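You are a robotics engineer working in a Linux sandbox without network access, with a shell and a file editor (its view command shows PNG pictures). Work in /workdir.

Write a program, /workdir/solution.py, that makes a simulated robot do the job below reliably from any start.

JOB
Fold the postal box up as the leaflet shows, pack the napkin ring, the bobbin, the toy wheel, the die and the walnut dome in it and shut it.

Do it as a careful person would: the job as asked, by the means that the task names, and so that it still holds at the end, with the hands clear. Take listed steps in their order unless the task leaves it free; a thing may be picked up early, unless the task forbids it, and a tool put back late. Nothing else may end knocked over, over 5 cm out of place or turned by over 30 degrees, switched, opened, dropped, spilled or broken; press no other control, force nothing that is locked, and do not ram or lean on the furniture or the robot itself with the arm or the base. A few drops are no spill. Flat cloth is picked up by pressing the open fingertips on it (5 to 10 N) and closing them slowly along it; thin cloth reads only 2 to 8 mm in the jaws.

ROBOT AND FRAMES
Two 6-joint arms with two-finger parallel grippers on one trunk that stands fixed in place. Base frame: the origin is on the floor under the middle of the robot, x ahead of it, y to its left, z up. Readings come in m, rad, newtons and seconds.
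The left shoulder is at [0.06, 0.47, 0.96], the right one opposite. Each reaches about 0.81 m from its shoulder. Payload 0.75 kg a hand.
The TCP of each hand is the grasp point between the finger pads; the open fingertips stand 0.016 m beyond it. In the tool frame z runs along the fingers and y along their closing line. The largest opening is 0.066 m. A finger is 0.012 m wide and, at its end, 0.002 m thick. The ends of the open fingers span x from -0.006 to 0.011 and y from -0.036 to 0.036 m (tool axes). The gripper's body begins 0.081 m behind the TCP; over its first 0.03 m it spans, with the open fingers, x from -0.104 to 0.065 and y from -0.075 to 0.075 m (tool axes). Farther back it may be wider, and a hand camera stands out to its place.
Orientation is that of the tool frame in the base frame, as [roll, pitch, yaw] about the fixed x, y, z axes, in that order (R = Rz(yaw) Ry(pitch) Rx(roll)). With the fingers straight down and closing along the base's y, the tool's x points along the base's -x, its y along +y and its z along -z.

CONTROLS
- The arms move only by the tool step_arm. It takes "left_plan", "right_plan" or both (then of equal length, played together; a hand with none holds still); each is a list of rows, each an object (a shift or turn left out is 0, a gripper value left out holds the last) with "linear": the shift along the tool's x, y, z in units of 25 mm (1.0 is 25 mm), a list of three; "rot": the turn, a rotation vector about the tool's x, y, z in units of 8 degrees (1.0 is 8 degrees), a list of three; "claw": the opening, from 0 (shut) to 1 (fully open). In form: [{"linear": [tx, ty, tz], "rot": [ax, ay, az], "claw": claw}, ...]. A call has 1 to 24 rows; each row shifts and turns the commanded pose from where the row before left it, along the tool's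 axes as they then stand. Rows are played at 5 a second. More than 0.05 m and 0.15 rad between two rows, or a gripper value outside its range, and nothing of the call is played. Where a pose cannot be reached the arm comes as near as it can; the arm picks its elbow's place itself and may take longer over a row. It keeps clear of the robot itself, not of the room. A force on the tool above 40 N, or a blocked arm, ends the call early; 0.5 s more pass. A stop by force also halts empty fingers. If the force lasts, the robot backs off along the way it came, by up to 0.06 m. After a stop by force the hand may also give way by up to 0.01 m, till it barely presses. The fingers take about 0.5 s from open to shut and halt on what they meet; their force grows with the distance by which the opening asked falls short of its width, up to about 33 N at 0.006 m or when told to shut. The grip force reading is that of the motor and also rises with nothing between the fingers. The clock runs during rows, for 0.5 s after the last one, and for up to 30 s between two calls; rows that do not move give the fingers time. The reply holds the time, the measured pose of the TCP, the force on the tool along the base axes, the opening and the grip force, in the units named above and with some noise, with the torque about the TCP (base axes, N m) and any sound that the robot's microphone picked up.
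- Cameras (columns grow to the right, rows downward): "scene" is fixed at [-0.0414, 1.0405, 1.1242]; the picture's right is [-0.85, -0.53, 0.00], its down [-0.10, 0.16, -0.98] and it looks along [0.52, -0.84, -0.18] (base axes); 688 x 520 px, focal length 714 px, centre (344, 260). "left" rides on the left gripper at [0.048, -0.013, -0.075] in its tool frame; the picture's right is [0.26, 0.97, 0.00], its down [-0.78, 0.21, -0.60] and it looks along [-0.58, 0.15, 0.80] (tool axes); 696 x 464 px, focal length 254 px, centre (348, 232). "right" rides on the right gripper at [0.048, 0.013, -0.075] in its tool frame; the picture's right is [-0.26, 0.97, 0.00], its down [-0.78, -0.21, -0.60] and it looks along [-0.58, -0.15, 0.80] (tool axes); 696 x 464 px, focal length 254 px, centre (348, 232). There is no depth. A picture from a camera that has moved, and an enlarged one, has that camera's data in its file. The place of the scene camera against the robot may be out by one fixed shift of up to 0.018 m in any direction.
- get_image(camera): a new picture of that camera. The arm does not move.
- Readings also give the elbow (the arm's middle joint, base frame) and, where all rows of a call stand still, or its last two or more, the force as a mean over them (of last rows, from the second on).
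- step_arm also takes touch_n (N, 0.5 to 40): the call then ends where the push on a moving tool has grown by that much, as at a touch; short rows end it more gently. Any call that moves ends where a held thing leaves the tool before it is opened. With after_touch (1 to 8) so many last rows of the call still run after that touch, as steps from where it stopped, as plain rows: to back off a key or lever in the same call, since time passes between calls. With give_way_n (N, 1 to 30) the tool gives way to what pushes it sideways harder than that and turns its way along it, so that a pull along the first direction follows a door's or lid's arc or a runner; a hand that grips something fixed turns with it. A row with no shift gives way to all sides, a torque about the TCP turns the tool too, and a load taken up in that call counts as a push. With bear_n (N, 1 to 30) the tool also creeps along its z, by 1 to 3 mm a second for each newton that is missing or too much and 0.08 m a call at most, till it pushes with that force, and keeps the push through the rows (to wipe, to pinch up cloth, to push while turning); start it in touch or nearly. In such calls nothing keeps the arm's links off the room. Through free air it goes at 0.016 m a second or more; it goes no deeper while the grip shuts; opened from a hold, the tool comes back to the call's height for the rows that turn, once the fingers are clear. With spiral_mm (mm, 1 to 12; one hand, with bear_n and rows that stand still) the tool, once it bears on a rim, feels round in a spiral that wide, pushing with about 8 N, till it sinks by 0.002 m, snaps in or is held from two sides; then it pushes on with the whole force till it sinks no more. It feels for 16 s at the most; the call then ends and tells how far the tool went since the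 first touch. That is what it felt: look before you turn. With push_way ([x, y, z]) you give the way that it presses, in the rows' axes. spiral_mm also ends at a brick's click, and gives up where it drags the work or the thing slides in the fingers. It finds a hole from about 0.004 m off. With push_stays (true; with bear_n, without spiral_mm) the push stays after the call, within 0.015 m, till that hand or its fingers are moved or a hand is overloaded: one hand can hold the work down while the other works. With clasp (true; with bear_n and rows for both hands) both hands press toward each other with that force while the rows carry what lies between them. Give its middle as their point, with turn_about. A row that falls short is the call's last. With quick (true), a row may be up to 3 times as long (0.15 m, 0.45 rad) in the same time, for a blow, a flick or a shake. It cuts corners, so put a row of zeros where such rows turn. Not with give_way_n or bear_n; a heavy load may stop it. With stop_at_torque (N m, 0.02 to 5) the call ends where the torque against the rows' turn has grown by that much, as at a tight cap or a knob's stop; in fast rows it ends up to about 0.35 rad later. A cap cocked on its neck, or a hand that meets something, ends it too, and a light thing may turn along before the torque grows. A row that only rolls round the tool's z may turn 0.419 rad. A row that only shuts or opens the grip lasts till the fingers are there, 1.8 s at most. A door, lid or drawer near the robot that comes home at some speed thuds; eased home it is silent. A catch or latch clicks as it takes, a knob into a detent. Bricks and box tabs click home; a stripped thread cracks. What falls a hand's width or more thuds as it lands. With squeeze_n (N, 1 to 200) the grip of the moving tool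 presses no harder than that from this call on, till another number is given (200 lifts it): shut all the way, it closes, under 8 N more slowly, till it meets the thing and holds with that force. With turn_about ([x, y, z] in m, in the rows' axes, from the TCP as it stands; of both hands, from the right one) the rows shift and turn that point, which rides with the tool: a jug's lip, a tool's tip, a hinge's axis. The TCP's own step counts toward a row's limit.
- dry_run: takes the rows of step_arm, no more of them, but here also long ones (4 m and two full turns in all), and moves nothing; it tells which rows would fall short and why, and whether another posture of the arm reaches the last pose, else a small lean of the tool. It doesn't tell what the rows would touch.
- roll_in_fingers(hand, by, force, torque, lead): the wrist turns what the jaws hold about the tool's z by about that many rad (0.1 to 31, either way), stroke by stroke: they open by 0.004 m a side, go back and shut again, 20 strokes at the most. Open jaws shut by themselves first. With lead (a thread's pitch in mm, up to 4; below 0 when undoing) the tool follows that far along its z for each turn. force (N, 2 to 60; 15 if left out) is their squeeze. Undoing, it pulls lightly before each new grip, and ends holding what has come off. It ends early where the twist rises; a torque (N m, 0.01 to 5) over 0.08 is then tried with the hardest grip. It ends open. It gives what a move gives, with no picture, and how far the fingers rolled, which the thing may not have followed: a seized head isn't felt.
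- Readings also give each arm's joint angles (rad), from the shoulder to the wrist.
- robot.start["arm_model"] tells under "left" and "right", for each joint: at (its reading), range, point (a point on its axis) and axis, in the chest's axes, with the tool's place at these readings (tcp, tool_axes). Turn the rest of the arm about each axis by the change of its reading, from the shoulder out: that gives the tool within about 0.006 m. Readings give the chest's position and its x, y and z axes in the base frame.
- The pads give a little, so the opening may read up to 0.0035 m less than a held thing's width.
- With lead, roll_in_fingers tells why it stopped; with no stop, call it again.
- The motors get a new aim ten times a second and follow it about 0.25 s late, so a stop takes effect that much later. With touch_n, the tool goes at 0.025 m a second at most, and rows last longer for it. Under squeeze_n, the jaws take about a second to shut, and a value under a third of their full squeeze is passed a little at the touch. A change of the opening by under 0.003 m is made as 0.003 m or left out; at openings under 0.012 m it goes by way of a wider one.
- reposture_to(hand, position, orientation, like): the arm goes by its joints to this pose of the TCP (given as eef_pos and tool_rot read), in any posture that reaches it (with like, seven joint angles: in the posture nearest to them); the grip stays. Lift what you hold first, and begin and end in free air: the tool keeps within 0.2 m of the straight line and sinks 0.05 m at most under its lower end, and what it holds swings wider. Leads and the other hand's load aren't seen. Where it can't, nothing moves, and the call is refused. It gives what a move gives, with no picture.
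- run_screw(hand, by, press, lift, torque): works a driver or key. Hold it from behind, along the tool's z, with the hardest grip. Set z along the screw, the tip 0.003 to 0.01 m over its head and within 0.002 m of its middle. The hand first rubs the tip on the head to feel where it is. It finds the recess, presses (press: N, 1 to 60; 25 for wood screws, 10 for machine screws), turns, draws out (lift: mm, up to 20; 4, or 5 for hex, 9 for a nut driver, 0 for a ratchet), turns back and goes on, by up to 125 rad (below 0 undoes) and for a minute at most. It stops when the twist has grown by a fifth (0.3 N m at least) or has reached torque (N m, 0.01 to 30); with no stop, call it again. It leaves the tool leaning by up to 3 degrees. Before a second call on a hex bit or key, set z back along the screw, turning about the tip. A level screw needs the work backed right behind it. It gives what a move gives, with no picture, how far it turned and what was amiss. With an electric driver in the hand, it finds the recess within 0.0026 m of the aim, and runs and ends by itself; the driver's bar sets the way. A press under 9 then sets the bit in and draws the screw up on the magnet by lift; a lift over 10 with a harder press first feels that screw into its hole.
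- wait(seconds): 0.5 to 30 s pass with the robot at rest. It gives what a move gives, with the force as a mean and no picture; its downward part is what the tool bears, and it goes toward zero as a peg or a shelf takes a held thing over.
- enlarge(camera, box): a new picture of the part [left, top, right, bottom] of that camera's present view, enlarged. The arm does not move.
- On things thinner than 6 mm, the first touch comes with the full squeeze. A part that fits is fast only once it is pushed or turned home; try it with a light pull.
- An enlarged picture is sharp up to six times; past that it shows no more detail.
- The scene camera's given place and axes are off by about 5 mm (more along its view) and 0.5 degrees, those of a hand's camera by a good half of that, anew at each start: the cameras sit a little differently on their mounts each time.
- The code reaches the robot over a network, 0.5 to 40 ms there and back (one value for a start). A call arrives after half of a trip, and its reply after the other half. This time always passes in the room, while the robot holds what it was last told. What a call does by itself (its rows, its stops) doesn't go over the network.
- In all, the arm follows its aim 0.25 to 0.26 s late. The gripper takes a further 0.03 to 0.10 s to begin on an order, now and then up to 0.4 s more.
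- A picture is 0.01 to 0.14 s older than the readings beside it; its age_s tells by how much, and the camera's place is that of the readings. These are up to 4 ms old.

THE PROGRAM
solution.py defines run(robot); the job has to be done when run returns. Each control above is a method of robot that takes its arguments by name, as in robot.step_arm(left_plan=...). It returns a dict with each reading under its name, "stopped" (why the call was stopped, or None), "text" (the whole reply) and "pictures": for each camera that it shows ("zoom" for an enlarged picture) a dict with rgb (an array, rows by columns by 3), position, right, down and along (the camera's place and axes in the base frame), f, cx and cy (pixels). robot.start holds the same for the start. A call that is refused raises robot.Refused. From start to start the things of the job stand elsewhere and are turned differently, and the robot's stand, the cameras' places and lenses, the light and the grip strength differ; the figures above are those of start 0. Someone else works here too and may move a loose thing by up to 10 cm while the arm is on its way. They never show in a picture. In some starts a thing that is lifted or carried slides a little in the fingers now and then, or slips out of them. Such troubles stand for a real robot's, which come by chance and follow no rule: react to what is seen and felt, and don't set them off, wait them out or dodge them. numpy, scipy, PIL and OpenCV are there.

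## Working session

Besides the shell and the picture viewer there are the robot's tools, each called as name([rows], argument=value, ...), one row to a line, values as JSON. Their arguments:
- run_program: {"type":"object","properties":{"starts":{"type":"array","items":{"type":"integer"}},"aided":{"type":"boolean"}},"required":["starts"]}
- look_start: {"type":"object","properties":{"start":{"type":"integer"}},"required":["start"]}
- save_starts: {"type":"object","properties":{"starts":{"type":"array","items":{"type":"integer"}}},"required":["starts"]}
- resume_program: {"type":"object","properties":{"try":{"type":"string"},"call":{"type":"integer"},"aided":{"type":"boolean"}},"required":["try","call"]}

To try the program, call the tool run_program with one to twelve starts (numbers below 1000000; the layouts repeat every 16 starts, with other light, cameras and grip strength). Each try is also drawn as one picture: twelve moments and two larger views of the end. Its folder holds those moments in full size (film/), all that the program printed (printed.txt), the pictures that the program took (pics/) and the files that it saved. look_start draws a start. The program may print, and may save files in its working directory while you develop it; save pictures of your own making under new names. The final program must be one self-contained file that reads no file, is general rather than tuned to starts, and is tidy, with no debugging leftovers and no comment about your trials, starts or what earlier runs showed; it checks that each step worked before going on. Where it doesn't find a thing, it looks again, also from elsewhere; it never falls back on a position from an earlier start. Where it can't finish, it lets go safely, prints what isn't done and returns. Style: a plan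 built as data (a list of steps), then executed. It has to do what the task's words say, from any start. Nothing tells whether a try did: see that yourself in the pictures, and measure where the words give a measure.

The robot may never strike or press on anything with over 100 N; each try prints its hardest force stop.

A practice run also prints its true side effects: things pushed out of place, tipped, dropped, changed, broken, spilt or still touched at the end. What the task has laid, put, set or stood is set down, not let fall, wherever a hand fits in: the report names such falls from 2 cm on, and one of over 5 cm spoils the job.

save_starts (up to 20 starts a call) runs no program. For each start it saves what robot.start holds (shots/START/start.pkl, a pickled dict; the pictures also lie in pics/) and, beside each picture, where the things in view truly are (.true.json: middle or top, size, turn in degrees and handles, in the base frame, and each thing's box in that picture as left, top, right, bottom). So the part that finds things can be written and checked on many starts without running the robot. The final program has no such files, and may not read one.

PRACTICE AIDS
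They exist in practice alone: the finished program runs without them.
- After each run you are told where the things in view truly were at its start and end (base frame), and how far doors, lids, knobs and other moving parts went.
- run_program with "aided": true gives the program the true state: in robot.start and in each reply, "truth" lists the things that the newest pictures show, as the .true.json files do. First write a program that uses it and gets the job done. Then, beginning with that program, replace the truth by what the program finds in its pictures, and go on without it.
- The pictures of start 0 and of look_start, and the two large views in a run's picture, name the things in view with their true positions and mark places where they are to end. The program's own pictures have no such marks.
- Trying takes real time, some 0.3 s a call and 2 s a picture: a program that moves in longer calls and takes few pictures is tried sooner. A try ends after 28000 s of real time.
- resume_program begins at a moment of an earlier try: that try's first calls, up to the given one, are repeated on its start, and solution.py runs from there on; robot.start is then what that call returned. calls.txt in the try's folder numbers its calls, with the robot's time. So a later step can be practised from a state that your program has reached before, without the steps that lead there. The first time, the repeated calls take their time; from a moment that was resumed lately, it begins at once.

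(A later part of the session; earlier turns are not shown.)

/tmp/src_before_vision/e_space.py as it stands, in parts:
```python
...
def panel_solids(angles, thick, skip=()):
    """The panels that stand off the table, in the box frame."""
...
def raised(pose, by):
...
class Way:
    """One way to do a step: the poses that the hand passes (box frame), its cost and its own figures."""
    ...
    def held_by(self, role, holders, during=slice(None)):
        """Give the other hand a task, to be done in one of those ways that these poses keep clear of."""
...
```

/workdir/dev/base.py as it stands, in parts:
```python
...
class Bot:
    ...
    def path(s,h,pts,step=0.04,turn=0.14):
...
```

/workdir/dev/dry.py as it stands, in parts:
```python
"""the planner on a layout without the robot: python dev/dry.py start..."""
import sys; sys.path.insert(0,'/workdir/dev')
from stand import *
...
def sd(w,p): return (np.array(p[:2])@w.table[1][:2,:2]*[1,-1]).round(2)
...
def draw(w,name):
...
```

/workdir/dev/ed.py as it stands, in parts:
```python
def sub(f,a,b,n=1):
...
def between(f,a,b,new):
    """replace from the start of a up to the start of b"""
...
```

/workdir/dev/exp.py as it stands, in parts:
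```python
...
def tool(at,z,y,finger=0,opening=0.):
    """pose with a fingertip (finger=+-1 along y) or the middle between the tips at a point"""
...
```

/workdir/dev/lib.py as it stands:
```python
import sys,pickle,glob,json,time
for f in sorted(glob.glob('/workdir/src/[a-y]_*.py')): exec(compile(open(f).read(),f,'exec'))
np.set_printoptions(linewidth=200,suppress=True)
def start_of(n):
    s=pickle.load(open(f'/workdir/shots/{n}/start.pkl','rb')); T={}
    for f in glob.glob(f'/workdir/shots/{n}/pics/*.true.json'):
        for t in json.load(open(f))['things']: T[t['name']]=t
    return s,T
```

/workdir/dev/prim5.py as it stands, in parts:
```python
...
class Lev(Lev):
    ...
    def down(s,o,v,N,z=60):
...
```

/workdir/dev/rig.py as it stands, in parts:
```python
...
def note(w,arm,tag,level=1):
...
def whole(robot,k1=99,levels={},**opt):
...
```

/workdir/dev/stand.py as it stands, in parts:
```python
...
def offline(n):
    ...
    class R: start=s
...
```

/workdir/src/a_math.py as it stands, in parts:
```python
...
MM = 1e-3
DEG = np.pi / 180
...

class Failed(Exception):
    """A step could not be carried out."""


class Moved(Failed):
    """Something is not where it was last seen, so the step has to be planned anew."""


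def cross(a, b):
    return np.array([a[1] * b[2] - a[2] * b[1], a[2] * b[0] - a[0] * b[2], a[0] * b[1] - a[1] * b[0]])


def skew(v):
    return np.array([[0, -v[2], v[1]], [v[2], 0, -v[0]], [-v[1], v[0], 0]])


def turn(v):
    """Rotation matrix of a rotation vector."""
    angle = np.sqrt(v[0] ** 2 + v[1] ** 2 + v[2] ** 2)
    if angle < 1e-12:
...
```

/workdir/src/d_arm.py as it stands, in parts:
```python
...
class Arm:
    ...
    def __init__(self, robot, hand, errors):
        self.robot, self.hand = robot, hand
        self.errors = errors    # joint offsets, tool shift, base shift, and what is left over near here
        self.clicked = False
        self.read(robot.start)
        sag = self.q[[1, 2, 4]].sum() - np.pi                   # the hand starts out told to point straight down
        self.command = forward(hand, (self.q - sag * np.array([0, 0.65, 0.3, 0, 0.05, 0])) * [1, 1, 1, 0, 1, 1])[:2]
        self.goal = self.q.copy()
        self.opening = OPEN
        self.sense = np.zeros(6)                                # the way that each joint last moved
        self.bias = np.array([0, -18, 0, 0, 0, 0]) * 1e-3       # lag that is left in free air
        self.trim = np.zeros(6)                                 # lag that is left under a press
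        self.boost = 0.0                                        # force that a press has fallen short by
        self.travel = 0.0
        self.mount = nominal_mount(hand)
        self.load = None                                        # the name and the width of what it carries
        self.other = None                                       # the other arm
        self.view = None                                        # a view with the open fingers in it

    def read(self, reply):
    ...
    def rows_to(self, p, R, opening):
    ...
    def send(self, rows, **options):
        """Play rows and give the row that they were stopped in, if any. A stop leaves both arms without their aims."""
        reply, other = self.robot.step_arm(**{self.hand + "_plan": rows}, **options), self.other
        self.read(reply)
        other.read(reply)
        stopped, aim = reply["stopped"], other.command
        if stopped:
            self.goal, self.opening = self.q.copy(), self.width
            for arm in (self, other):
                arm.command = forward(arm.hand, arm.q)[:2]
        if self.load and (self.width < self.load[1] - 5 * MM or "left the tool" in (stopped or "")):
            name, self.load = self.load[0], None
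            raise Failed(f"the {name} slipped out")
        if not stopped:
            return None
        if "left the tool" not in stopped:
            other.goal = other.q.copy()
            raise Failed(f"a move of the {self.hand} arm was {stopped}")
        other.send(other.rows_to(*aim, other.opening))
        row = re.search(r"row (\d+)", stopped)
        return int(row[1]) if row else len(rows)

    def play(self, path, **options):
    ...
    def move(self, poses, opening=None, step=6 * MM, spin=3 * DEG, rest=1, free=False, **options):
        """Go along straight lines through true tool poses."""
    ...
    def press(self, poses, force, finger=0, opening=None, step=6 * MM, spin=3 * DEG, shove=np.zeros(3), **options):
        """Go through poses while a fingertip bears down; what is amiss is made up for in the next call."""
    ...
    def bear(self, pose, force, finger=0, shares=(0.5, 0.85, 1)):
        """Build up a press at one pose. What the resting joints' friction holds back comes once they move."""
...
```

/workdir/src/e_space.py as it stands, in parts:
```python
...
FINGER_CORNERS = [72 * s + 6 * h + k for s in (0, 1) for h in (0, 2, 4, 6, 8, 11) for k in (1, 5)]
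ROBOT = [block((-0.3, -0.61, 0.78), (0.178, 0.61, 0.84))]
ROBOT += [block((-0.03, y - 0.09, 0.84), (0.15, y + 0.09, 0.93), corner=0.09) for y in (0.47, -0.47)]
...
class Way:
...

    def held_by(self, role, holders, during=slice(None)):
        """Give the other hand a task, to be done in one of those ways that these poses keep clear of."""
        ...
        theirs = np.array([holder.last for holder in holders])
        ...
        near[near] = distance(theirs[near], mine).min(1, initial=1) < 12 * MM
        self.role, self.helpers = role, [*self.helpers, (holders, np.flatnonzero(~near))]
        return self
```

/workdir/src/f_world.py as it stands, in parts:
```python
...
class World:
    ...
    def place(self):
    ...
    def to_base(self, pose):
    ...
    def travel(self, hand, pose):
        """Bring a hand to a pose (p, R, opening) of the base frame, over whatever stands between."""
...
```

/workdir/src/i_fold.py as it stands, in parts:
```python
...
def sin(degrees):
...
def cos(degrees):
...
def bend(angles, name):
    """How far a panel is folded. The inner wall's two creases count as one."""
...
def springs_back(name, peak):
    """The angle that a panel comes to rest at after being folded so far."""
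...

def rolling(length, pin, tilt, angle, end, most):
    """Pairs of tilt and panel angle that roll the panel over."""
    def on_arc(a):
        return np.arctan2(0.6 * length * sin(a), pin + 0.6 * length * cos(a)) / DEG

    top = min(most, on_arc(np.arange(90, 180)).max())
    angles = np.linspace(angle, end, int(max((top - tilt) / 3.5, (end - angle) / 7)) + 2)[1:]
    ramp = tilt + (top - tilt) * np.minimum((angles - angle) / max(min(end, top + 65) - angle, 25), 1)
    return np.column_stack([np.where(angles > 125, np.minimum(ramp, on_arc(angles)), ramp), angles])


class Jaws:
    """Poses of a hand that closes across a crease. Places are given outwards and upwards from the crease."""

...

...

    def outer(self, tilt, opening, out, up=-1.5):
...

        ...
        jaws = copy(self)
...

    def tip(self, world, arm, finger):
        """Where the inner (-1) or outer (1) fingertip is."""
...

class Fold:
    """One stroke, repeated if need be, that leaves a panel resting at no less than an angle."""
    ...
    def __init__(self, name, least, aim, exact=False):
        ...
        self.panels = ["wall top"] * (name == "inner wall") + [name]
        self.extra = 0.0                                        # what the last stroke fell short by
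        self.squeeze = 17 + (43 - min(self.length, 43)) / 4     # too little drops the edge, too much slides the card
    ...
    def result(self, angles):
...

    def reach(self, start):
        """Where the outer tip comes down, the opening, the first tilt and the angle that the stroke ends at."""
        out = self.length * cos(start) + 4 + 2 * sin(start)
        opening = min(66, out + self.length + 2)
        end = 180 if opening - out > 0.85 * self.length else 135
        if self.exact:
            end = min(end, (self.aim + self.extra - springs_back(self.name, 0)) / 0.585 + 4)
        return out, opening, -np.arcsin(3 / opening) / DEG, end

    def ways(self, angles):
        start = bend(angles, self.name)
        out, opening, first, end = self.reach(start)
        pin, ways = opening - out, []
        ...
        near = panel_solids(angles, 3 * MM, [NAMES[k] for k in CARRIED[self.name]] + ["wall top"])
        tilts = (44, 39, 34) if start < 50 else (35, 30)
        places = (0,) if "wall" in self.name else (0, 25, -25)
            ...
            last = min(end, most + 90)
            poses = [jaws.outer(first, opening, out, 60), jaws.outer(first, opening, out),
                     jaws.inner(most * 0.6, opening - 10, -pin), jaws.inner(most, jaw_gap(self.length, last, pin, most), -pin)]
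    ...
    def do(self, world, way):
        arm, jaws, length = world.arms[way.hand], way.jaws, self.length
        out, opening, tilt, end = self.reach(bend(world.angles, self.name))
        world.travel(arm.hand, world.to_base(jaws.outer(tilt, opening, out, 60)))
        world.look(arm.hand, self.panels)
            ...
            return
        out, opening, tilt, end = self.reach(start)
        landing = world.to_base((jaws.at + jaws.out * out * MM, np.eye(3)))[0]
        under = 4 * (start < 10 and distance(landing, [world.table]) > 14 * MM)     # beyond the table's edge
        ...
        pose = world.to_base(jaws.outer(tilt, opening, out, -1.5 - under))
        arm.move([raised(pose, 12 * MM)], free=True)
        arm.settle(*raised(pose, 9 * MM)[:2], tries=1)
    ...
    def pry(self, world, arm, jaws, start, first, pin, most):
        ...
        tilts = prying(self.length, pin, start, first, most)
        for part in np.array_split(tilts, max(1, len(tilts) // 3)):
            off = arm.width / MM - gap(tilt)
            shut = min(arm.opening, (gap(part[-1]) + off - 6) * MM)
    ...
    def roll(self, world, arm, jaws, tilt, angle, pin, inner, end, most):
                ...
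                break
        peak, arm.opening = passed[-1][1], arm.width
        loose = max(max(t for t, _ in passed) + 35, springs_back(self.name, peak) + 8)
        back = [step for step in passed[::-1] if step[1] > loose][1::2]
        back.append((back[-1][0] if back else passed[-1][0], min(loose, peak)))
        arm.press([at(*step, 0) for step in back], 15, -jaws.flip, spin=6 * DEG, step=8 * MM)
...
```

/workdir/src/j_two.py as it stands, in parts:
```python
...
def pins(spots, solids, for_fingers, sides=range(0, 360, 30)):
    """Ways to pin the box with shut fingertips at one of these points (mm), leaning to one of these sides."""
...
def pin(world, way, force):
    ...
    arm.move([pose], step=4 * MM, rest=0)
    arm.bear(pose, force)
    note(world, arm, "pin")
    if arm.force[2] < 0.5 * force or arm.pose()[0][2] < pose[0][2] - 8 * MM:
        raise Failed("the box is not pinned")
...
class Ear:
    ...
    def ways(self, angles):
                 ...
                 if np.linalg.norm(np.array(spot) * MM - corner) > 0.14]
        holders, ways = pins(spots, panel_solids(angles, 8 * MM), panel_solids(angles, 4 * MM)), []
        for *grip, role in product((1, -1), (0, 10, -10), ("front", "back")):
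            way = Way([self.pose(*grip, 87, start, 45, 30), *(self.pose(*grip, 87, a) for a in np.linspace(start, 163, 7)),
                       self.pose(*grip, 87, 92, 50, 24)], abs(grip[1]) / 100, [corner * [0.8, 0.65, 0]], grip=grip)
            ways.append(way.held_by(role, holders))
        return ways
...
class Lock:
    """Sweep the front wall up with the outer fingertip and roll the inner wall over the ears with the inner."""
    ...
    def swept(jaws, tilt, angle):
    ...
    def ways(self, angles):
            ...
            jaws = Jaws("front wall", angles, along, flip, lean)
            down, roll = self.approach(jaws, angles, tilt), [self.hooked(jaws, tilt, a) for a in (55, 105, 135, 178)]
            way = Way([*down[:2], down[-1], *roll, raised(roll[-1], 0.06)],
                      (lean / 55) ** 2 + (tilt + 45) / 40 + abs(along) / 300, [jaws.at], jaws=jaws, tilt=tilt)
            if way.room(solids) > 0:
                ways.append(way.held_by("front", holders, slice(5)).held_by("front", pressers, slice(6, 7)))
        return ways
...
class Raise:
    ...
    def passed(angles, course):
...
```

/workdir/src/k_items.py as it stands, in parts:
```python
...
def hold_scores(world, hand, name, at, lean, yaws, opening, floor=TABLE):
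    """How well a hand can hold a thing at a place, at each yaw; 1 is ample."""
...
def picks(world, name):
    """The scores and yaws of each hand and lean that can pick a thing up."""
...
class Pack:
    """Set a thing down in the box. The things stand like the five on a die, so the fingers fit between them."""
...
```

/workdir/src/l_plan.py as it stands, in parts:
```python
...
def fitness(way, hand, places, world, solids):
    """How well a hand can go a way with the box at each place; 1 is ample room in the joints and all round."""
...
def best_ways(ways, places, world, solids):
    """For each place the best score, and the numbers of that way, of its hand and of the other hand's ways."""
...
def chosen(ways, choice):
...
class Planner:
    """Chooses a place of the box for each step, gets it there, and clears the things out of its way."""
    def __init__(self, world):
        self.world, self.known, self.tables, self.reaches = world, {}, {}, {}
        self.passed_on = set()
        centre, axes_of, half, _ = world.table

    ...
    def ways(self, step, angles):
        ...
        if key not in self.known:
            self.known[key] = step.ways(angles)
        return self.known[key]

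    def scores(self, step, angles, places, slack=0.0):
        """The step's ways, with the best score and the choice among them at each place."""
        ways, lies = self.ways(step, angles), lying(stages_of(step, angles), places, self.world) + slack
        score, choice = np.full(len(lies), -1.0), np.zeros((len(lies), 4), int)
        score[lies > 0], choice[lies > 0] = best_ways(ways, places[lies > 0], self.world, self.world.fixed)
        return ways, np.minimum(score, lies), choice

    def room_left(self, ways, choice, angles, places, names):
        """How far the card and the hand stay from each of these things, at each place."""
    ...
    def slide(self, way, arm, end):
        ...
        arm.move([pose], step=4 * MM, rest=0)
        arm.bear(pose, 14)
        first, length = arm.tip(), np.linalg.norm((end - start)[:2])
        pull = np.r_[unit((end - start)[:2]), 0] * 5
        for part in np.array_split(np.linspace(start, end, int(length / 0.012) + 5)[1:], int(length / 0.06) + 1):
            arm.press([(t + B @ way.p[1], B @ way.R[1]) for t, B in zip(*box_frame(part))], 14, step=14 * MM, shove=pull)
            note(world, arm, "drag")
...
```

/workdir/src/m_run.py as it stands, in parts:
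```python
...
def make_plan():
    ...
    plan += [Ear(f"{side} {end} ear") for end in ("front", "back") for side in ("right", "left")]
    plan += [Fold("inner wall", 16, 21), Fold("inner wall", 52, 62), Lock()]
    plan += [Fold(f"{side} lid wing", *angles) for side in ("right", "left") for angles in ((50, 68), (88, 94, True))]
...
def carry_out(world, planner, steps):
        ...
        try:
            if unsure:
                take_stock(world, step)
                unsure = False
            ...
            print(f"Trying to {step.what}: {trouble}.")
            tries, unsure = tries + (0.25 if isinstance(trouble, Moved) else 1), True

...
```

```bash
cd /workdir; cat > /tmp/e2.py <<'EOF'
import sys; sys.path.insert(0,'/workdir/dev')
from ed import *
# exceptions
between('src/a_math.py','class Failed(Exception):','def cross','''class Failed(Exception):
    """A step could not be carried out."""

    weight = 1.0                # how much of a try it uses up


class Stopped(Failed):
    """A move was stopped by a force on the tool."""

    weight = 0.5


class Moved(Failed):
    """Something is not where it was last seen, so the step has to be planned anew."""

    weight = 0.25


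''')
sub('src/m_run.py','tries + (0.25 if isinstance(trouble, Moved) else 1), True','tries + trouble_weight, True')
sub('src/m_run.py','''            tries, unsure = tries + trouble_weight, True
''','''            tries, unsure = tries + getattr(trouble, "weight", 1), True
            if way and not isinstance(trouble, Moved):
                planner.distrust(step, way)
''')
sub('src/m_run.py','''        try:
            if unsure:''','''        way = None
        try:
            if unsure:''')
sub('src/m_run.py','Fold("inner wall", 52, 62), Lock()','Fold("inner wall", 45, 62), Fold("inner wall", 72, 84, True), Lock()')
# stops by the pinning hand
between('src/d_arm.py','''        if "left the tool" not in stopped:''','        row = re.search','''        if "left the tool" not in stopped:
            if f"({other.hand} hand)" not in stopped or other.eased > 2:
                other.goal = other.q.copy()
                raise Stopped(f"a move of the {self.hand} arm was {stopped}")
            other.eased, aim = other.eased + 1, raised(aim, 3 * MM)
        other.send(other.rows_to(*aim, other.opening))
''')
sub('src/d_arm.py','''        self.travel = 0.0
''','''        self.travel = 0.0
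        self.eased = 0                                          # how often a pinning press was too hard and was eased
''')
sub('src/j_two.py','''    arm.bear(pose, force)
    note(world, arm, "pin")''','''    arm.bear(pose, force)
    arm.eased = 0
    note(world, arm, "pin")''')
# deck margin
sub('src/e_space.py','(0.178, 0.61, 0.84))]','(0.183, 0.61, 0.846))]')
# ears: no crossed arms
between('src/j_two.py','''        holders, ways = pins(spots, panel_solids(angles, 8 * MM), panel_solids(angles, 4 * MM)), []
        for *grip''','''            way = Way([self.pose(*grip, 87, start, 45''','''        holders, ways = pins(spots, panel_solids(angles, 8 * MM), panel_solids(angles, 4 * MM)), []
        before = np.array([holder.support[0, 0] > corner[0] for holder in holders])
        for *grip, role in product((1, -1), (0, 10, -10), ("front", "back")):
''')
sub('src/j_two.py','ways.append(way.held_by(role, holders))','ways.append(way.held_by(role, holders, allowed=before == (role == "back")))')
sub('src/e_space.py','def held_by(self, role, holders, during=slice(None)):','def held_by(self, role, holders, during=slice(None), allowed=True):')
sub('src/e_space.py','np.flatnonzero(~near))]','np.flatnonzero(~near & allowed))]')
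# lock: the upright pose counts, too
sub('src/j_two.py','Way([*down[:2], down[-1], *roll, raised','Way([*down[:2], down[-1], self.swept(jaws, tilt, 87), *roll, raised')
sub('src/j_two.py','for a in (55, 105, 135, 178)]','for a in (72, 105, 135, 178)]')
sub('src/j_two.py','way.held_by("front", holders, slice(5)).held_by("front", pressers, slice(6, 7))','way.held_by("front", holders, slice(6)).held_by("front", pressers, slice(7, 8))')
# drag
sub('src/l_plan.py','arm.bear(pose, 14)','arm.bear(pose, 12)')
sub('src/l_plan.py','int(length / 0.012) + 5)[1:]','int(length / 0.01) + 5)[1:]')
sub('src/l_plan.py','14, step=14 * MM, shove=pull)','12, step=14 * MM, shove=pull)')
sub('src/l_plan.py','* 5\n        for part','* 4\n        for part')
# distrust
sub('src/l_plan.py','''        self.passed_on = set()
''','''        self.passed_on, self.failed = set(), []
''')
sub('src/l_plan.py','''            self.known[key] = step.ways(angles)
        return self.known[key]
''','''            self.known[key] = step.ways(angles)
            for way in self.known[key]:
                way.cost += sum(0.15 for failed, R in self.failed if failed is step and np.abs(way.R[1] - R).max() < 0.08)
        return self.known[key]

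    def distrust(self, step, way):
        """Prefer other ways to one that has failed."""
        self.failed.append((step, way.R[1]))
        self.known, self.tables = ({key: value for key, value in kept.items() if key[0] is not step}
                                   for kept in (self.known, self.tables))
''')
# deep side stroke
between('src/i_fold.py','def rolling(','class Jaws','''def rolling(length, pin, tilt, angle, end, most):
    """Pairs of tilt and panel angle that roll the panel over, so that the outer tip at last keeps its place on it."""
    def on_arc(a):
        return np.arctan2(lever * sin(a), pin + lever * cos(a)) / DEG

    lever = np.clip(pin * sin(most), 0.6 * length, 0.77 * length)
    top = min(most, on_arc(np.arange(90, 180)).max())
    angles = np.linspace(angle, end, int(max((top - tilt) / 3.5, (end - angle) / 7)) + 2)[1:]
    ramp = tilt + (top - tilt) * np.minimum((angles - angle) / max(min(end, top + 70) - angle, 25), 1)
    return np.column_stack([np.where(angles > 125, np.minimum(ramp, on_arc(angles)), ramp), angles])


''')
between('src/i_fold.py','    def reach(self, start):','    def ways(self, angles):','''    def reach(self, start):
        """Where the outer tip passes the edge and comes down, the opening, the first tilt and the stroke's last angle."""
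        passing = self.length * cos(start) + 4 + 2 * sin(start)
        out = passing - 4 * self.stiff
        opening = 66 if self.stiff else min(66, out + self.length + 2)
        end = 150 if self.stiff else 180 if opening - out > 0.85 * self.length else 135
        if self.exact:
            end = min(end, (self.aim + self.extra - springs_back(self.name, 0)) / 0.585 + 4)
        return passing, out, opening, -np.arcsin(3 / opening) / DEG, end

''')
sub('src/i_fold.py','''        self.extra = 0.0  ''','''        self.stiff = exact and "side" in name                   # its ears meet the flat walls, so it needs a long lever
        self.extra = 0.0  ''')
sub('src/i_fold.py','out, opening, first, end = self.reach(start)','passing, out, opening, first, end = self.reach(start)')
sub('src/i_fold.py','tilts = (44, 39, 34) if start < 50 else (35, 30)','tilts = (44, 39, 34) if start < 50 else (40, 35, 30) if self.stiff else (35, 30)')
sub('src/i_fold.py','[jaws.outer(first, opening, out, 60), jaws','[jaws.outer(first, opening, passing, 60), jaws')
sub('src/i_fold.py','''        out, opening, tilt, end = self.reach(bend(world.angles, self.name))
        world.travel(arm.hand, world.to_base(jaws.outer(tilt, opening, out, 60)))''','''        passing, out, opening, tilt, end = self.reach(bend(world.angles, self.name))
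        world.travel(arm.hand, world.to_base(jaws.outer(tilt, opening, passing, 60)))''')
sub('src/i_fold.py','        out, opening, tilt, end = self.reach(start)\n','        passing, out, opening, tilt, end = self.reach(start)\n')
sub('src/i_fold.py','arm.move([raised(pose, 12 * MM)], free=True)','arm.move([world.to_base(jaws.outer(tilt, opening, passing, 30)), raised(pose, 12 * MM)], free=True)')
sub('src/i_fold.py','''        peak, arm.opening = passed[-1][1], arm.width
''','''        peak, arm.opening = passed[-1][1], arm.width
        if self.stiff and peak > 140:
            peak = self.crush(world, arm, jaws, passed[-1][0])
''')
s=open('/workdir/src/i_fold.py').read()
s+='''
    def crush(self, world, arm, jaws, tilt):
        """Bear on the panel with the outer fingertip alone. Gives the angle that it goes to."""
        out, up = jaws.tip(world, arm, 1)
        pose = world.to_base(jaws.outer(tilt - 12, arm.width / MM, out - 1.5, up - 3))
        arm.boost = 0.0
        for force in (20, 25 + self.extra / 3, 28 + self.extra / 3, 28 + self.extra / 3):
            if arm.force[2] < 28:
                arm.press([pose], force, jaws.flip, squeeze_n=22, spin=6.5 * DEG)
                arm.boost = min(arm.boost, 3)
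                note(world, arm, "crush")
        out, up = jaws.tip(world, arm, 1)
        return np.arctan2(up - 3, out) / DEG
'''
open('/workdir/src/i_fold.py','w').write(s)
EOF
python /tmp/e2.py; cat > solution.py <<'EOF'
import sys; sys.path.insert(0,'/workdir/dev')
from rig import *
def run(robot): whole(robot,maxfails=6)
EOF
python -c "
import sys; sys.path.insert(0,'/workdir/dev')
from rig import *
print(len(make_plan()))"; cat dev/dry.py; sed -n 1,238p src/c_vision.py | grep -n "def \|^class"
```

```text
29
"""the planner on a layout without the robot: python dev/dry.py start..."""
import sys; sys.path.insert(0,'/workdir/dev')
from stand import *
import lib, traceback
from plot import *
V=int(os.environ.get('V',0)) if (os:=__import__('os')) else 0
EV=[]; SNAP=[]
def sd(w,p): return (np.array(p[:2])@w.table[1][:2,:2]*[1,-1]).round(2)
def snap(w,tag): SNAP.append((tag,w.place.copy(),dict(w.angles),{k:v.copy() for k,v in {**w.items,**w.packed}.items()}))
def carry(w,name,to,slot=None):
    floor=TABLE+2*HALF*(slot is not None); c=transport(w,name,picks(w,name),to,floor)
    if c is None: raise Failed('no hand can bring '+name)
    at=w.items[name]; w.items[name]=np.r_[to[:2],c[4]]
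    if slot is not None: w.packed[name]=w.items.pop(name)
    EV.append(('P' if slot is not None else 'p')+name[0]+f'{c[1][0].upper()}{abs(c[2])}:{c[0]:.1f}'); V and print('   carry',name,sd(w,at),'->',sd(w,to),c[1],c[2],round(c[0],2)); snap(w,'carry '+name); return c[1]
def slide(self,way,arm,end):
    w=self.world; EV.append(f'D{np.linalg.norm((end-w.place)[:2])*100:.0f}'); V and print('   drag',sd(w,w.place),'->',sd(w,end),round(end[2]/DEG),arm.hand)
    w.shift(end+RNG.normal(size=3)*[.005,.005,.025]); snap(w,'drag')
lib.carry=carry; Planner.slide=slide; lib.report=lambda w,r:None
def run(n):
    global RNG; RNG=np.random.default_rng(n); EV.clear(); SNAP.clear(); t0=time.time()
    w=offline(n); P=Planner(w); plan=make_plan(); snap(w,'start'); low=[]
    try:
        for k,s in enumerate(plan):
            way=P.prepare(plan[k:]); sc=best_ways(P.ways(s,w.angles),w.place[None],w,w.fixed)[0][0]; low.append((round(sc,2),k))
            V and print(k,s.what,way.hand,sd(w,w.place),round(w.place[2]/DEG),round(sc,2))
            EV.append(str(k)) if EV[-1:] and not EV[-1].isdigit() else 0
            if isinstance(s,Pack): s.do(w,way,P)
            w.angles=s.result(w.angles); w.shift(w.place+RNG.normal(size=3)*[.002,.002,.01])
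    except Failed as e: EV.append('FAILED '+s.what+': '+str(e)); snap(w,'failed')
    print(n,f'{time.time()-t0:.0f}s',' '.join(EV),'low',[(float(a),b) for a,b in sorted(low)[:3]],flush=True)
    return w
def draw(w,name):
    tiles=[]; B=w.table[1][:2,:2]
    def px(p): s,d=(np.atleast_2d(p)[:,:2]@B*[1,-1]).T; c=w.table[0][:2]@B*[1,-1]; return np.c_[190-(s-c[0])*300,100-(d-c[1])*300].round().astype('i4')
    for tag,pl,ang,items in SNAP[:20]:
        im=np.full((230,380,3),255,'u1')
        for c,R,h,_ in [w.table]+w.fixed:
            cv2.polylines(im,[cv2.convexHull(px(c+np.array(list(product((1,-1),repeat=3)))*h@R.T))],True,(150,150,150))
        t,Bb=box_frame(pl)
        for k,(R,at) in panel_frames(ang).items(): cv2.polylines(im,[px((PANELS[k]['poly']@R[:,:2].T+at)@Bb.T+t)],True,(40,100,160))
        for k,at in items.items(): cv2.circle(im,tuple(map(int,px(at)[0])),6,(0,0,200)); cv2.putText(im,k[0],tuple(map(int,px(at)[0]+(-4,4))),0,.35,(0,0,0))
        cv2.putText(im,tag,(3,12),0,.4,(0,0,0)); tiles.append(im)
    tiles+=[tiles[0]*0]*(-len(tiles)%4); cv2.imwrite(name,np.vstack([np.hstack(tiles[i:i+4]) for i in range(0,len(tiles),4)]))
if __name__=='__main__':
    for n in map(int,sys.argv[1:]): draw(run(n),f'/tmp/dry{n}.png')
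5:def nominal_mount(hand):
14:def stated_camera(pic):
19:def project(pic, c, R, pts):
26:def profiles(image, px, normals, offsets):
36:def image_normals(px, ahead, outside):
42:def finger_outline(opening):
54:def fit_mount(pic, hand, opening):
60:    def pixels(d, p):
78:def ramp(x, low, high):
82:def warmth_of(rgb):
90:def opened(mask, size):
94:def grown(mask, by):
98:class View:
101:    def __init__(self, pic):
111:    def hide(self, mask):
116:    def drawn(self, c, R, bodies, scale=1):
129:    def mask(self, c, R, angles, scale, panels=range(len(NAMES))):
134:    def rim(self, c, R, angles, i):
141:    def outline(self, c, R, angles, clear=1.0, every=1, scale=2):
158:    def slopes(self, c, R, angles, free, i, side, n):
171:    def doubt(self, c, R, angles, free, screens):
180:    def cover(self, c, R, angles):
185:    def scan(self, c, R, angles, names):
191:        def score(values):
195:        def span(name, step):
203:    def steps(self, px, n, reach):
217:    def fit(self, c, R, angles, prior):
```

```bash
cd /workdir; export OMP_NUM_THREADS=1 OPENBLAS_NUM_THREADS=1; ls shots; (timeout 560 python dev/dry.py 0 1 2 3 4 5 6 7 > /tmp/d1.txt 2>&1 &  timeout 560 python dev/dry.py 8 9 10 11 12 13 14 15 > /tmp/d2.txt 2>&1; wait); cat /tmp/d1.txt /tmp/d2.txt | cut -c1-330
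```

```text
0
1
10
11
12
13
14
15
2
3
4
5
6
7
8
9
0 70s D11 0 pnL24:1.2 pbL42:0.4 D46 6 D1 7 D42 8 ptL34:1.0 D27 13 D14 14 D9 20 D19 22 pnL24:1.2 PnR12:1.2 23 pbL42:0.4 PbR42:0.5 24 ptL24:1.2 PtR12:1.1 25 pdL42:0.8 PdR12:1.2 26 pwL42:0.7 PwR12:1.2 D18 27 low [(0.49, 9), (0.65, 13), (0.8, 22)]
1 42s pnR34:1.0 ptR12:0.7 pbR34:1.0 pwR24:0.2 D14 0 D8 9 pdR42:0.5 D26 14 D7 D12 D3 22 PnR34:0.5 23 PbR12:0.4 24 PtR0:0.6 25 PdR24:0.9 26 PwR24:0.1 27 low [(0.23, 8), (0.63, 27), (0.67, 20)]
2 47s pnR24:1.1 ptR24:1.2 pdR24:1.2 D13 0 pdR34:0.4 1 pbR42:0.3 D5 pwR34:0.3 8 D11 10 D26 14 D10 21 PnR12:1.2 23 PbR42:0.3 24 PtR24:1.0 25 PdR24:0.2 26 PwR34:0.2 27 low [(0.41, 8), (0.71, 20), (0.81, 7)]
3 40s ptR24:1.2 pbL24:1.1 D11 pnR34:0.7 D3 0 D8 8 D11 11 D20 14 D3 20 D12 22 PnR34:0.5 23 PbL24:1.1 24 PtR12:0.6 25 pdR42:0.2 PdR34:0.4 26 PwR12:1.2 27 low [(0.53, 7), (0.61, 27), (0.76, 10)]
4 40s pnR24:1.1 ptR24:1.2 D9 0 pbR42:0.4 D11 8 D14 9 pwR34:0.5 D28 14 D13 22 PnR12:0.9 23 PbR42:0.3 24 PtR24:1.0 25 PdR24:1.0 26 PwR34:0.4 27 low [(0.37, 27), (0.57, 8), (0.64, 7)]
5 60s pnL12:1.3 ptR12:1.2 pwR12:1.2 D16 0 pbR42:0.4 D5 8 D9 9 D21 14 PnL34:0.7 23 PbR24:0.9 24 PtR0:1.0 25 PdR34:0.9 26 PwR34:0.7 27 low [(0.53, 10), (0.77, 12), (0.82, 7)]
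6 45s pnR12:1.2 pbR34:1.1 ptR24:0.6 pwR24:1.2 pwL42:0.7 D12 0 D8 9 D22 D3 14 D16 22 PnR12:1.2 23 PbR24:1.1 24 PtR24:0.5 25 PdR34:0.5 26 pwL42:0.8 PwR12:1.0 27 low [(0.18, 27), (0.23, 8), (0.55, 16)]
7 50s pbL0:1.3 pnR24:1.1 ptL34:0.8 D13 0 D4 8 D10 9 pdL49:0.4 pdR42:0.7 D20 14 D3 20 D10 22 PnR24:1.0 23 PbL24:1.2 24 PtL24:0.5 25 PdR34:0.3 26 PwR12:1.0 27 low [(0.53, 20), (0.65, 27), (0.84, 13)]
8 50s ptR12:0.9 pnR34:0.6 D8 0 pbL24:1.2 D8 8 D5 D5 10 D19 14 D2 16 pwR12:0.1 D7 20 D7 21 D9 22 PnR34:0.6 23 PbL34:0.7 24 PtR12:0.6 25 pdL49:0.3 PdR34:0.3 26 FAILED pack the walnut dome: no hand can bring walnut dome low [(0.23, 8), (0.48, 7), (0.66, 21)]
9 37s pnL24:1.2 ptR24:1.2 D9 0 pbL42:0.9 D8 8 D14 9 D23 14 PnL34:0.6 23 PbL34:0.4 24 PtR24:0.5 25 PdR34:0.4 26 PwR24:0.5 27 low [(0.37, 26), (0.66, 20), (0.84, 13)]
10 49s ptR12:1.2 pnR24:1.2 D14 0 D3 D1 7 pbR42:0.9 pdL42:0.8 pwR42:0.2 D8 8 D11 9 D18 14 D4 18 D10 20 D10 21 D7 22 PnR24:1.1 23 PbR34:0.2 24 PtR12:1.1 25 pdL42:0.8 PdR12:0.9 D3 26 pwR49:0.3 PwR24:1.1 27 low [(0.53, 7), (0.61, 13), (0.71, 27)]
11 47s pnL12:1.2 ptR12:1.2 pwR24:1.0 pdR42:0.4 D12 0 D5 8 D10 9 D20 14 pbL24:0.6 D2 D1 15 D11 22 PnL34:0.5 23 PbL34:1.0 24 PtR12:1.1 25 PdR42:0.4 26 PwR24:0.9 27 low [(0.44, 20), (0.58, 22), (0.73, 8)]
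12 40s pnR12:1.2 ptR34:0.7 pdR34:0.7 D13 0 pbR42:0.4 D8 8 D14 9 D26 14 D13 D2 22 PnR12:1.2 23 PbR24:0.8 24 PtR34:0.6 25 PdR34:0.7 26 FAILED pack the walnut dome: no hand can bring walnut dome low [(0.3, 26), (0.82, 20), (0.84, 13)]
13 50s pnR24:1.2 ptR42:0.3 pdR24:1.1 D15 0 pwR34:0.9 2 D7 D3 7 D6 D3 8 D5 9 D1 D1 10 D12 14 D13 20 pbR34:0.4 21 D14 D1 22 PnR24:1.1 23 FAILED pack the bobbin: no hand can bring bobbin low [(0.23, 8), (0.23, 10), (0.29, 18)]
14 76s D11 0 pbL24:1.2 pdL34:1.0 D46 6 D38 8 FAILED lock the front wall: there is no place for the box where the hands can do this low [(0.95, 3), (0.95, 4), (1.0, 7)]
15 59s pnL34:1.0 ptR24:0.9 D8 0 pbL12:1.3 pbR34:0.8 D10 ptR12:0.6 D10 8 D5 9 D1 10 D12 D2 14 D3 15 D12 20 D14 21 D7 D2 D2 22 PnL34:0.7 23 PbR34:0.5 24 PtR12:0.5 D6 25 pdL34:0.7 PdR24:1.1 26 PwR24:0.9 27 low [(0.23, 8), (0.31, 10), (0.35, 18)]
```

```bash
cd /workdir; export OMP_NUM_THREADS=1 OPENBLAS_NUM_THREADS=1; cat > /tmp/dbg.py <<'EOF'
import sys; sys.path.insert(0,'/workdir/dev')
from dry import *
n=int(sys.argv[1]); w=run(n); draw(w,f'/tmp/dry{n}.png')
print('box',sd(w,w.place),round(w.place[2]/DEG))
for name in w.items:
    o=picks(w,name); print(name,sd(w,w.items[name]),{k:round(float(v[0].max()),2) for k,v in o.items()})
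name=next(iter(w.items)); to=w.to_base((np.r_[np.array(Pack.SLOTS[name])*MM,0],np.eye(3)))[0]
print({(h,l):round(float(s),2) for h in HANDS for l in LEANS if (s:=hold_scores(w,h,name,to,l,YAWS,ITEMS[name][0]*MM+.008,TABLE+2*HALF).max())>-.3})
EOF
(python /tmp/dbg.py 8 > /tmp/a.txt; python /tmp/dbg.py 13 >> /tmp/a.txt) & python /tmp/dbg.py 12 > /tmp/b.txt; wait; grep -v " D[0-9]" /tmp/a.txt /tmp/b.txt -h
```

```text
box [0.18 0.37] 54
walnut dome [-0.11  0.45] {}
{('left', 24): 0.4, ('left', -24): 0.53, ('left', 34): -0.17, ('left', -34): 0.27, ('right', 0): 0.93, ('right', 12): 1.27, ('right', -12): 1.27, ('right', 24): 0.54, ('right', -24): 1.2, ('right', 34): -0.04, ('right', -34): 0.76, ('right', -42): 0.0}
box [0.23 0.34] 46
bobbin [0.05 0.44] {}
toy wheel [0.37 0.6 ] {('right', -42): 0.48}
die [0.27 0.5 ] {('right', 0): 0.9, ('right', 12): 1.18, ('right', -12): 0.99, ('right', 24): 1.09, ('right', -24): 0.95, ('right', 34): 0.08, ('right', -34): 0.04}
walnut dome [0.37 0.48] {('right', 24): 0.29, ('right', -24): 0.06, ('right', -34): 0.58}
{('left', 24): 1.2, ('left', -24): 1.2, ('left', 34): 0.85, ('left', -34): 0.62, ('left', 42): 0.28, ('left', -42): 0.33, ('left', 49): -0.23, ('right', 0): 1.3, ('right', 12): 1.27, ('right', -12): 1.27, ('right', 24): 1.2, ('right', -24): 1.2, ('right', 34): 0.85, ('right', -34): 0.62, ('right', 42): 0.64, ('right', -42): 0.33, ('right', 49): -0.23, ('right', -49): -0.16}
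box [0.24 0.37] 44
walnut dome [0.38 0.48] {}
{('left', 12): 0.14, ('left', -12): 0.05, ('left', 24): 0.04, ('left', -24): 0.51, ('left', 34): -0.19, ('left', -34): -0.22, ('left', -42): -0.27, ('right', 0): 0.95, ('right', 12): 1.27, ('right', -12): 1.27, ('right', 24): 0.72, ('right', -24): 1.15, ('right', 34): -0.19, ('right', -34): 0.54, ('right', -42): 0.0}
```

```bash
cd /workdir; export OMP_NUM_THREADS=1 OPENBLAS_NUM_THREADS=1; cat > /tmp/dbg2.py <<'EOF'
import sys; sys.path.insert(0,'/workdir/dev')
from dry import *
for n in map(int,sys.argv[1:]):
    w=offline(n); P=Planner(w); plan=make_plan(); a=dict(w.angles)
    print(n,'box',w.place.round(3),round(w.place[2]/DEG),len(P.places),np.unique((P.places[:,2]/DEG).round()))
    for k,s in enumerate(plan):
        if not isinstance(s,Pack):
            t0=time.time(); ways,sc,ch=P.scores(s,a,P.places); b=sc.argmax()
            if sc.max()<1.0: print('  ',k,s.what,len(ways),f'best {sc.max():.2f} n>.15 {(sc>.15).sum()} n>.5 {(sc>.5).sum()}',P.places[b,:2].round(3),round(P.places[b,2]/DEG),f'{time.time()-t0:.1f}s')
        a=s.result(a)
EOF
python /tmp/dbg2.py 0 14 > /tmp/a.txt & python /tmp/dbg2.py 13 1 > /tmp/b.txt; wait; cat /tmp/a.txt /tmp/b.txt; python - <<'EOF'
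import sys; sys.path.insert(0,'/workdir/dev')
from lib import *
for n in (0,14):
    s,T=start_of(n); print({k:(v['centre'],v['yaw']) for k,v in T.items() if k in ('leaflet','postal box')})
EOF
```

```text
0 box [ 0.539 -0.195  1.553] 89 1570 [ 81.  89. 101.]
   7 turn the left front ear in 12 best 0.70 n>.15 6 n>.5 4 [0.522 0.16 ] 101 4.6s
   13 lock the front wall 98 best 0.22 n>.15 1 n>.5 0 [0.522 0.02 ] 101 6.2s
14 box [ 0.531 -0.196  1.658] 95 2082 [79. 91. 95. 99.]
   13 lock the front wall 98 best -0.02 n>.15 0 n>.5 0 [0.51 0.02] 99 6.3s
13 box [ 0.27  -0.239  0.593] 34 630 [34. 46. 54.]
   10 fold the inner wall to 16 degrees 16 best 0.95 n>.15 47 n>.5 27 [ 0.31  -0.183] 34 0.1s
   20 lift the lid 60 best 0.91 n>.15 89 n>.5 61 [0.5   0.023] 54 1.2s
1 box [ 0.262 -0.194  0.524] 30 720 [30. 34. 46. 54.]
   20 lift the lid 60 best 0.91 n>.15 83 n>.5 52 [0.5   0.023] 54 1.4s
{'postal box': ([0.539, -0.195, 0.741], 179.0)}
{'postal box': ([0.531, -0.196, 0.741], -175.0)}
```

```bash
cd /workdir; export OMP_NUM_THREADS=1 OPENBLAS_NUM_THREADS=1; cat > /tmp/dbg3.py <<'EOF'
import sys; sys.path.insert(0,'/workdir/dev')
from dry import *
w=offline(14); P=Planner(w); plan=make_plan(); a=dict(w.angles)
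for s in plan[:13]: a=s.result(a)
s=plan[13]; ways=s.ways(a)
print(len(ways),[ (way.tilt,round(float((way.jaws.at@way.jaws.axis)/MM)),way.jaws.flip,way.jaws.lean,len(way.helpers[0][1]),len(way.helpers[1][1])) for way in ways if way.tilt==-45 and way.jaws.flip==1])
for hd in (70,80,90,100,110,120):
  out=[]
  for x in (.48,.495,.51,.525):
    pl=np.array([(x,y,hd*DEG) for y in np.arange(-.16,.161,.02)])
    sc,ch=best_ways(ways,pl,w,w.fixed); b=sc.argmax(); way=chosen(ways,ch[b])
    parts=[fitness(v,v.hand,pl[b:b+1],w,w.fixed)[0] for v in (way,*way.holders)]
    out.append(f'x{x} y{pl[b,1]:.2f} {sc[b]:.2f} {np.round(parts,1)} c{[round(float(v.cost),1) for v in (way,*way.holders)]}')
  print(hd,' | '.join(out))
EOF
python /tmp/dbg3.py
```

```text
98 [(-45, 0, 1, -27, 66, 1), (-45, 0, 1, -18, 63, 0), (-45, 0, 1, -9, 67, 0), (-45, 0, 1, 0, 69, 3), (-45, 0, 1, 9, 67, 8), (-45, 0, 1, 18, 66, 10), (-45, 0, 1, 27, 67, 13), (-45, 0, 1, 36, 72, 16), (-45, 22, 1, -18, 61, 0), (-45, 22, 1, -9, 65, 4), (-45, 22, 1, 0, 74, 7), (-45, 22, 1, 9, 80, 9), (-45, 22, 1, 18, 87, 13), (-45, 22, 1, 27, 93, 16), (-45, 22, 1, 36, 95, 20), (-45, -22, 1, -36, 94, 15), (-45, -22, 1, -27, 91, 6), (-45, -22, 1, -18, 81, 0), (-45, -22, 1, -9, 72, 0), (-45, -22, 1, 0, 69, 0), (-45, -22, 1, 9, 59, 0), (-45, -22, 1, 18, 56, 6), (-45, -22, 1, 27, 53, 10), (-45, -22, 1, 36, 50, 12)]
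70 x0.48 y-0.16 -1.00 [-1.2  1.3 -1. ] c[0.2, 0.0, 0.0] | x0.495 y-0.10 -1.00 [ 0.   1.3 -1. ] c[0.5, 0.0, 0.0] | x0.51 y-0.10 -1.00 [ 0.2  1.3 -1. ] c[0.5, 0.0, 0.0] | x0.525 y-0.10 -1.00 [ 0.3  1.3 -1. ] c[0.5, 0.0, 0.0]
80 x0.48 y-0.16 -1.00 [-1.2  1.3 -1. ] c[0.2, 0.0, 0.0] | x0.495 y-0.16 -1.00 [-1.2  1.3 -1. ] c[0.2, 0.0, 0.0] | x0.51 y-0.16 -1.00 [-1.2  1.3 -1. ] c[0.2, 0.0, 0.0] | x0.525 y-0.16 -1.00 [-1.2  1.3 -1. ] c[0.2, 0.0, 0.0]
90 x0.48 y-0.02 0.03 [0.  1.3 0.4] c[0.1, 0.0, 0.3] | x0.495 y-0.10 -0.87 [-0.9  1.3 -0.2] c[0.5, 0.0, 0.3] | x0.51 y-0.16 -1.00 [-1.2  1.3 -1. ] c[0.2, 0.0, 0.0] | x0.525 y-0.16 -1.00 [-1.2  1.3 -1. ] c[0.2, 0.0, 0.0]
100 x0.48 y-0.08 0.46 [0.5 1.3 1. ] c[0.5, 0.0, 0.3] | x0.495 y-0.00 0.55 [1.1 1.2 0.5] c[0.1, 0.1, 0.3] | x0.51 y0.02 0.19 [1.2 1.2 0.2] c[0.1, 0.1, 0.5] | x0.525 y0.02 -0.31 [ 0.2  1.  -0.3] c[0.1, 0.3, 0.5]
110 x0.48 y-0.06 -0.02 [-0.   1.3  1. ] c[0.5, 0.0, 0.3] | x0.495 y0.02 -0.36 [ 1.2  1.2 -0.4] c[0.1, 0.1, 0.3] | x0.51 y0.04 0.89 [1.2 1.  0.9] c[0.1, 0.3, 0.3] | x0.525 y0.04 0.84 [1.3 1.  0.8] c[0.0, 0.3, 0.5]
120 x0.48 y-0.04 -0.82 [-0.8  1.3  1. ] c[0.5, 0.0, 0.3] | x0.495 y0.02 -0.82 [-0.6  1.2 -0.8] c[0.2, 0.1, 0.0] | x0.51 y0.04 0.35 [1.1 1.  0.3] c[0.1, 0.3, 0.1] | x0.525 y0.04 0.85 [1.  0.8 1. ] c[0.1, 0.5, 0.3]
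```

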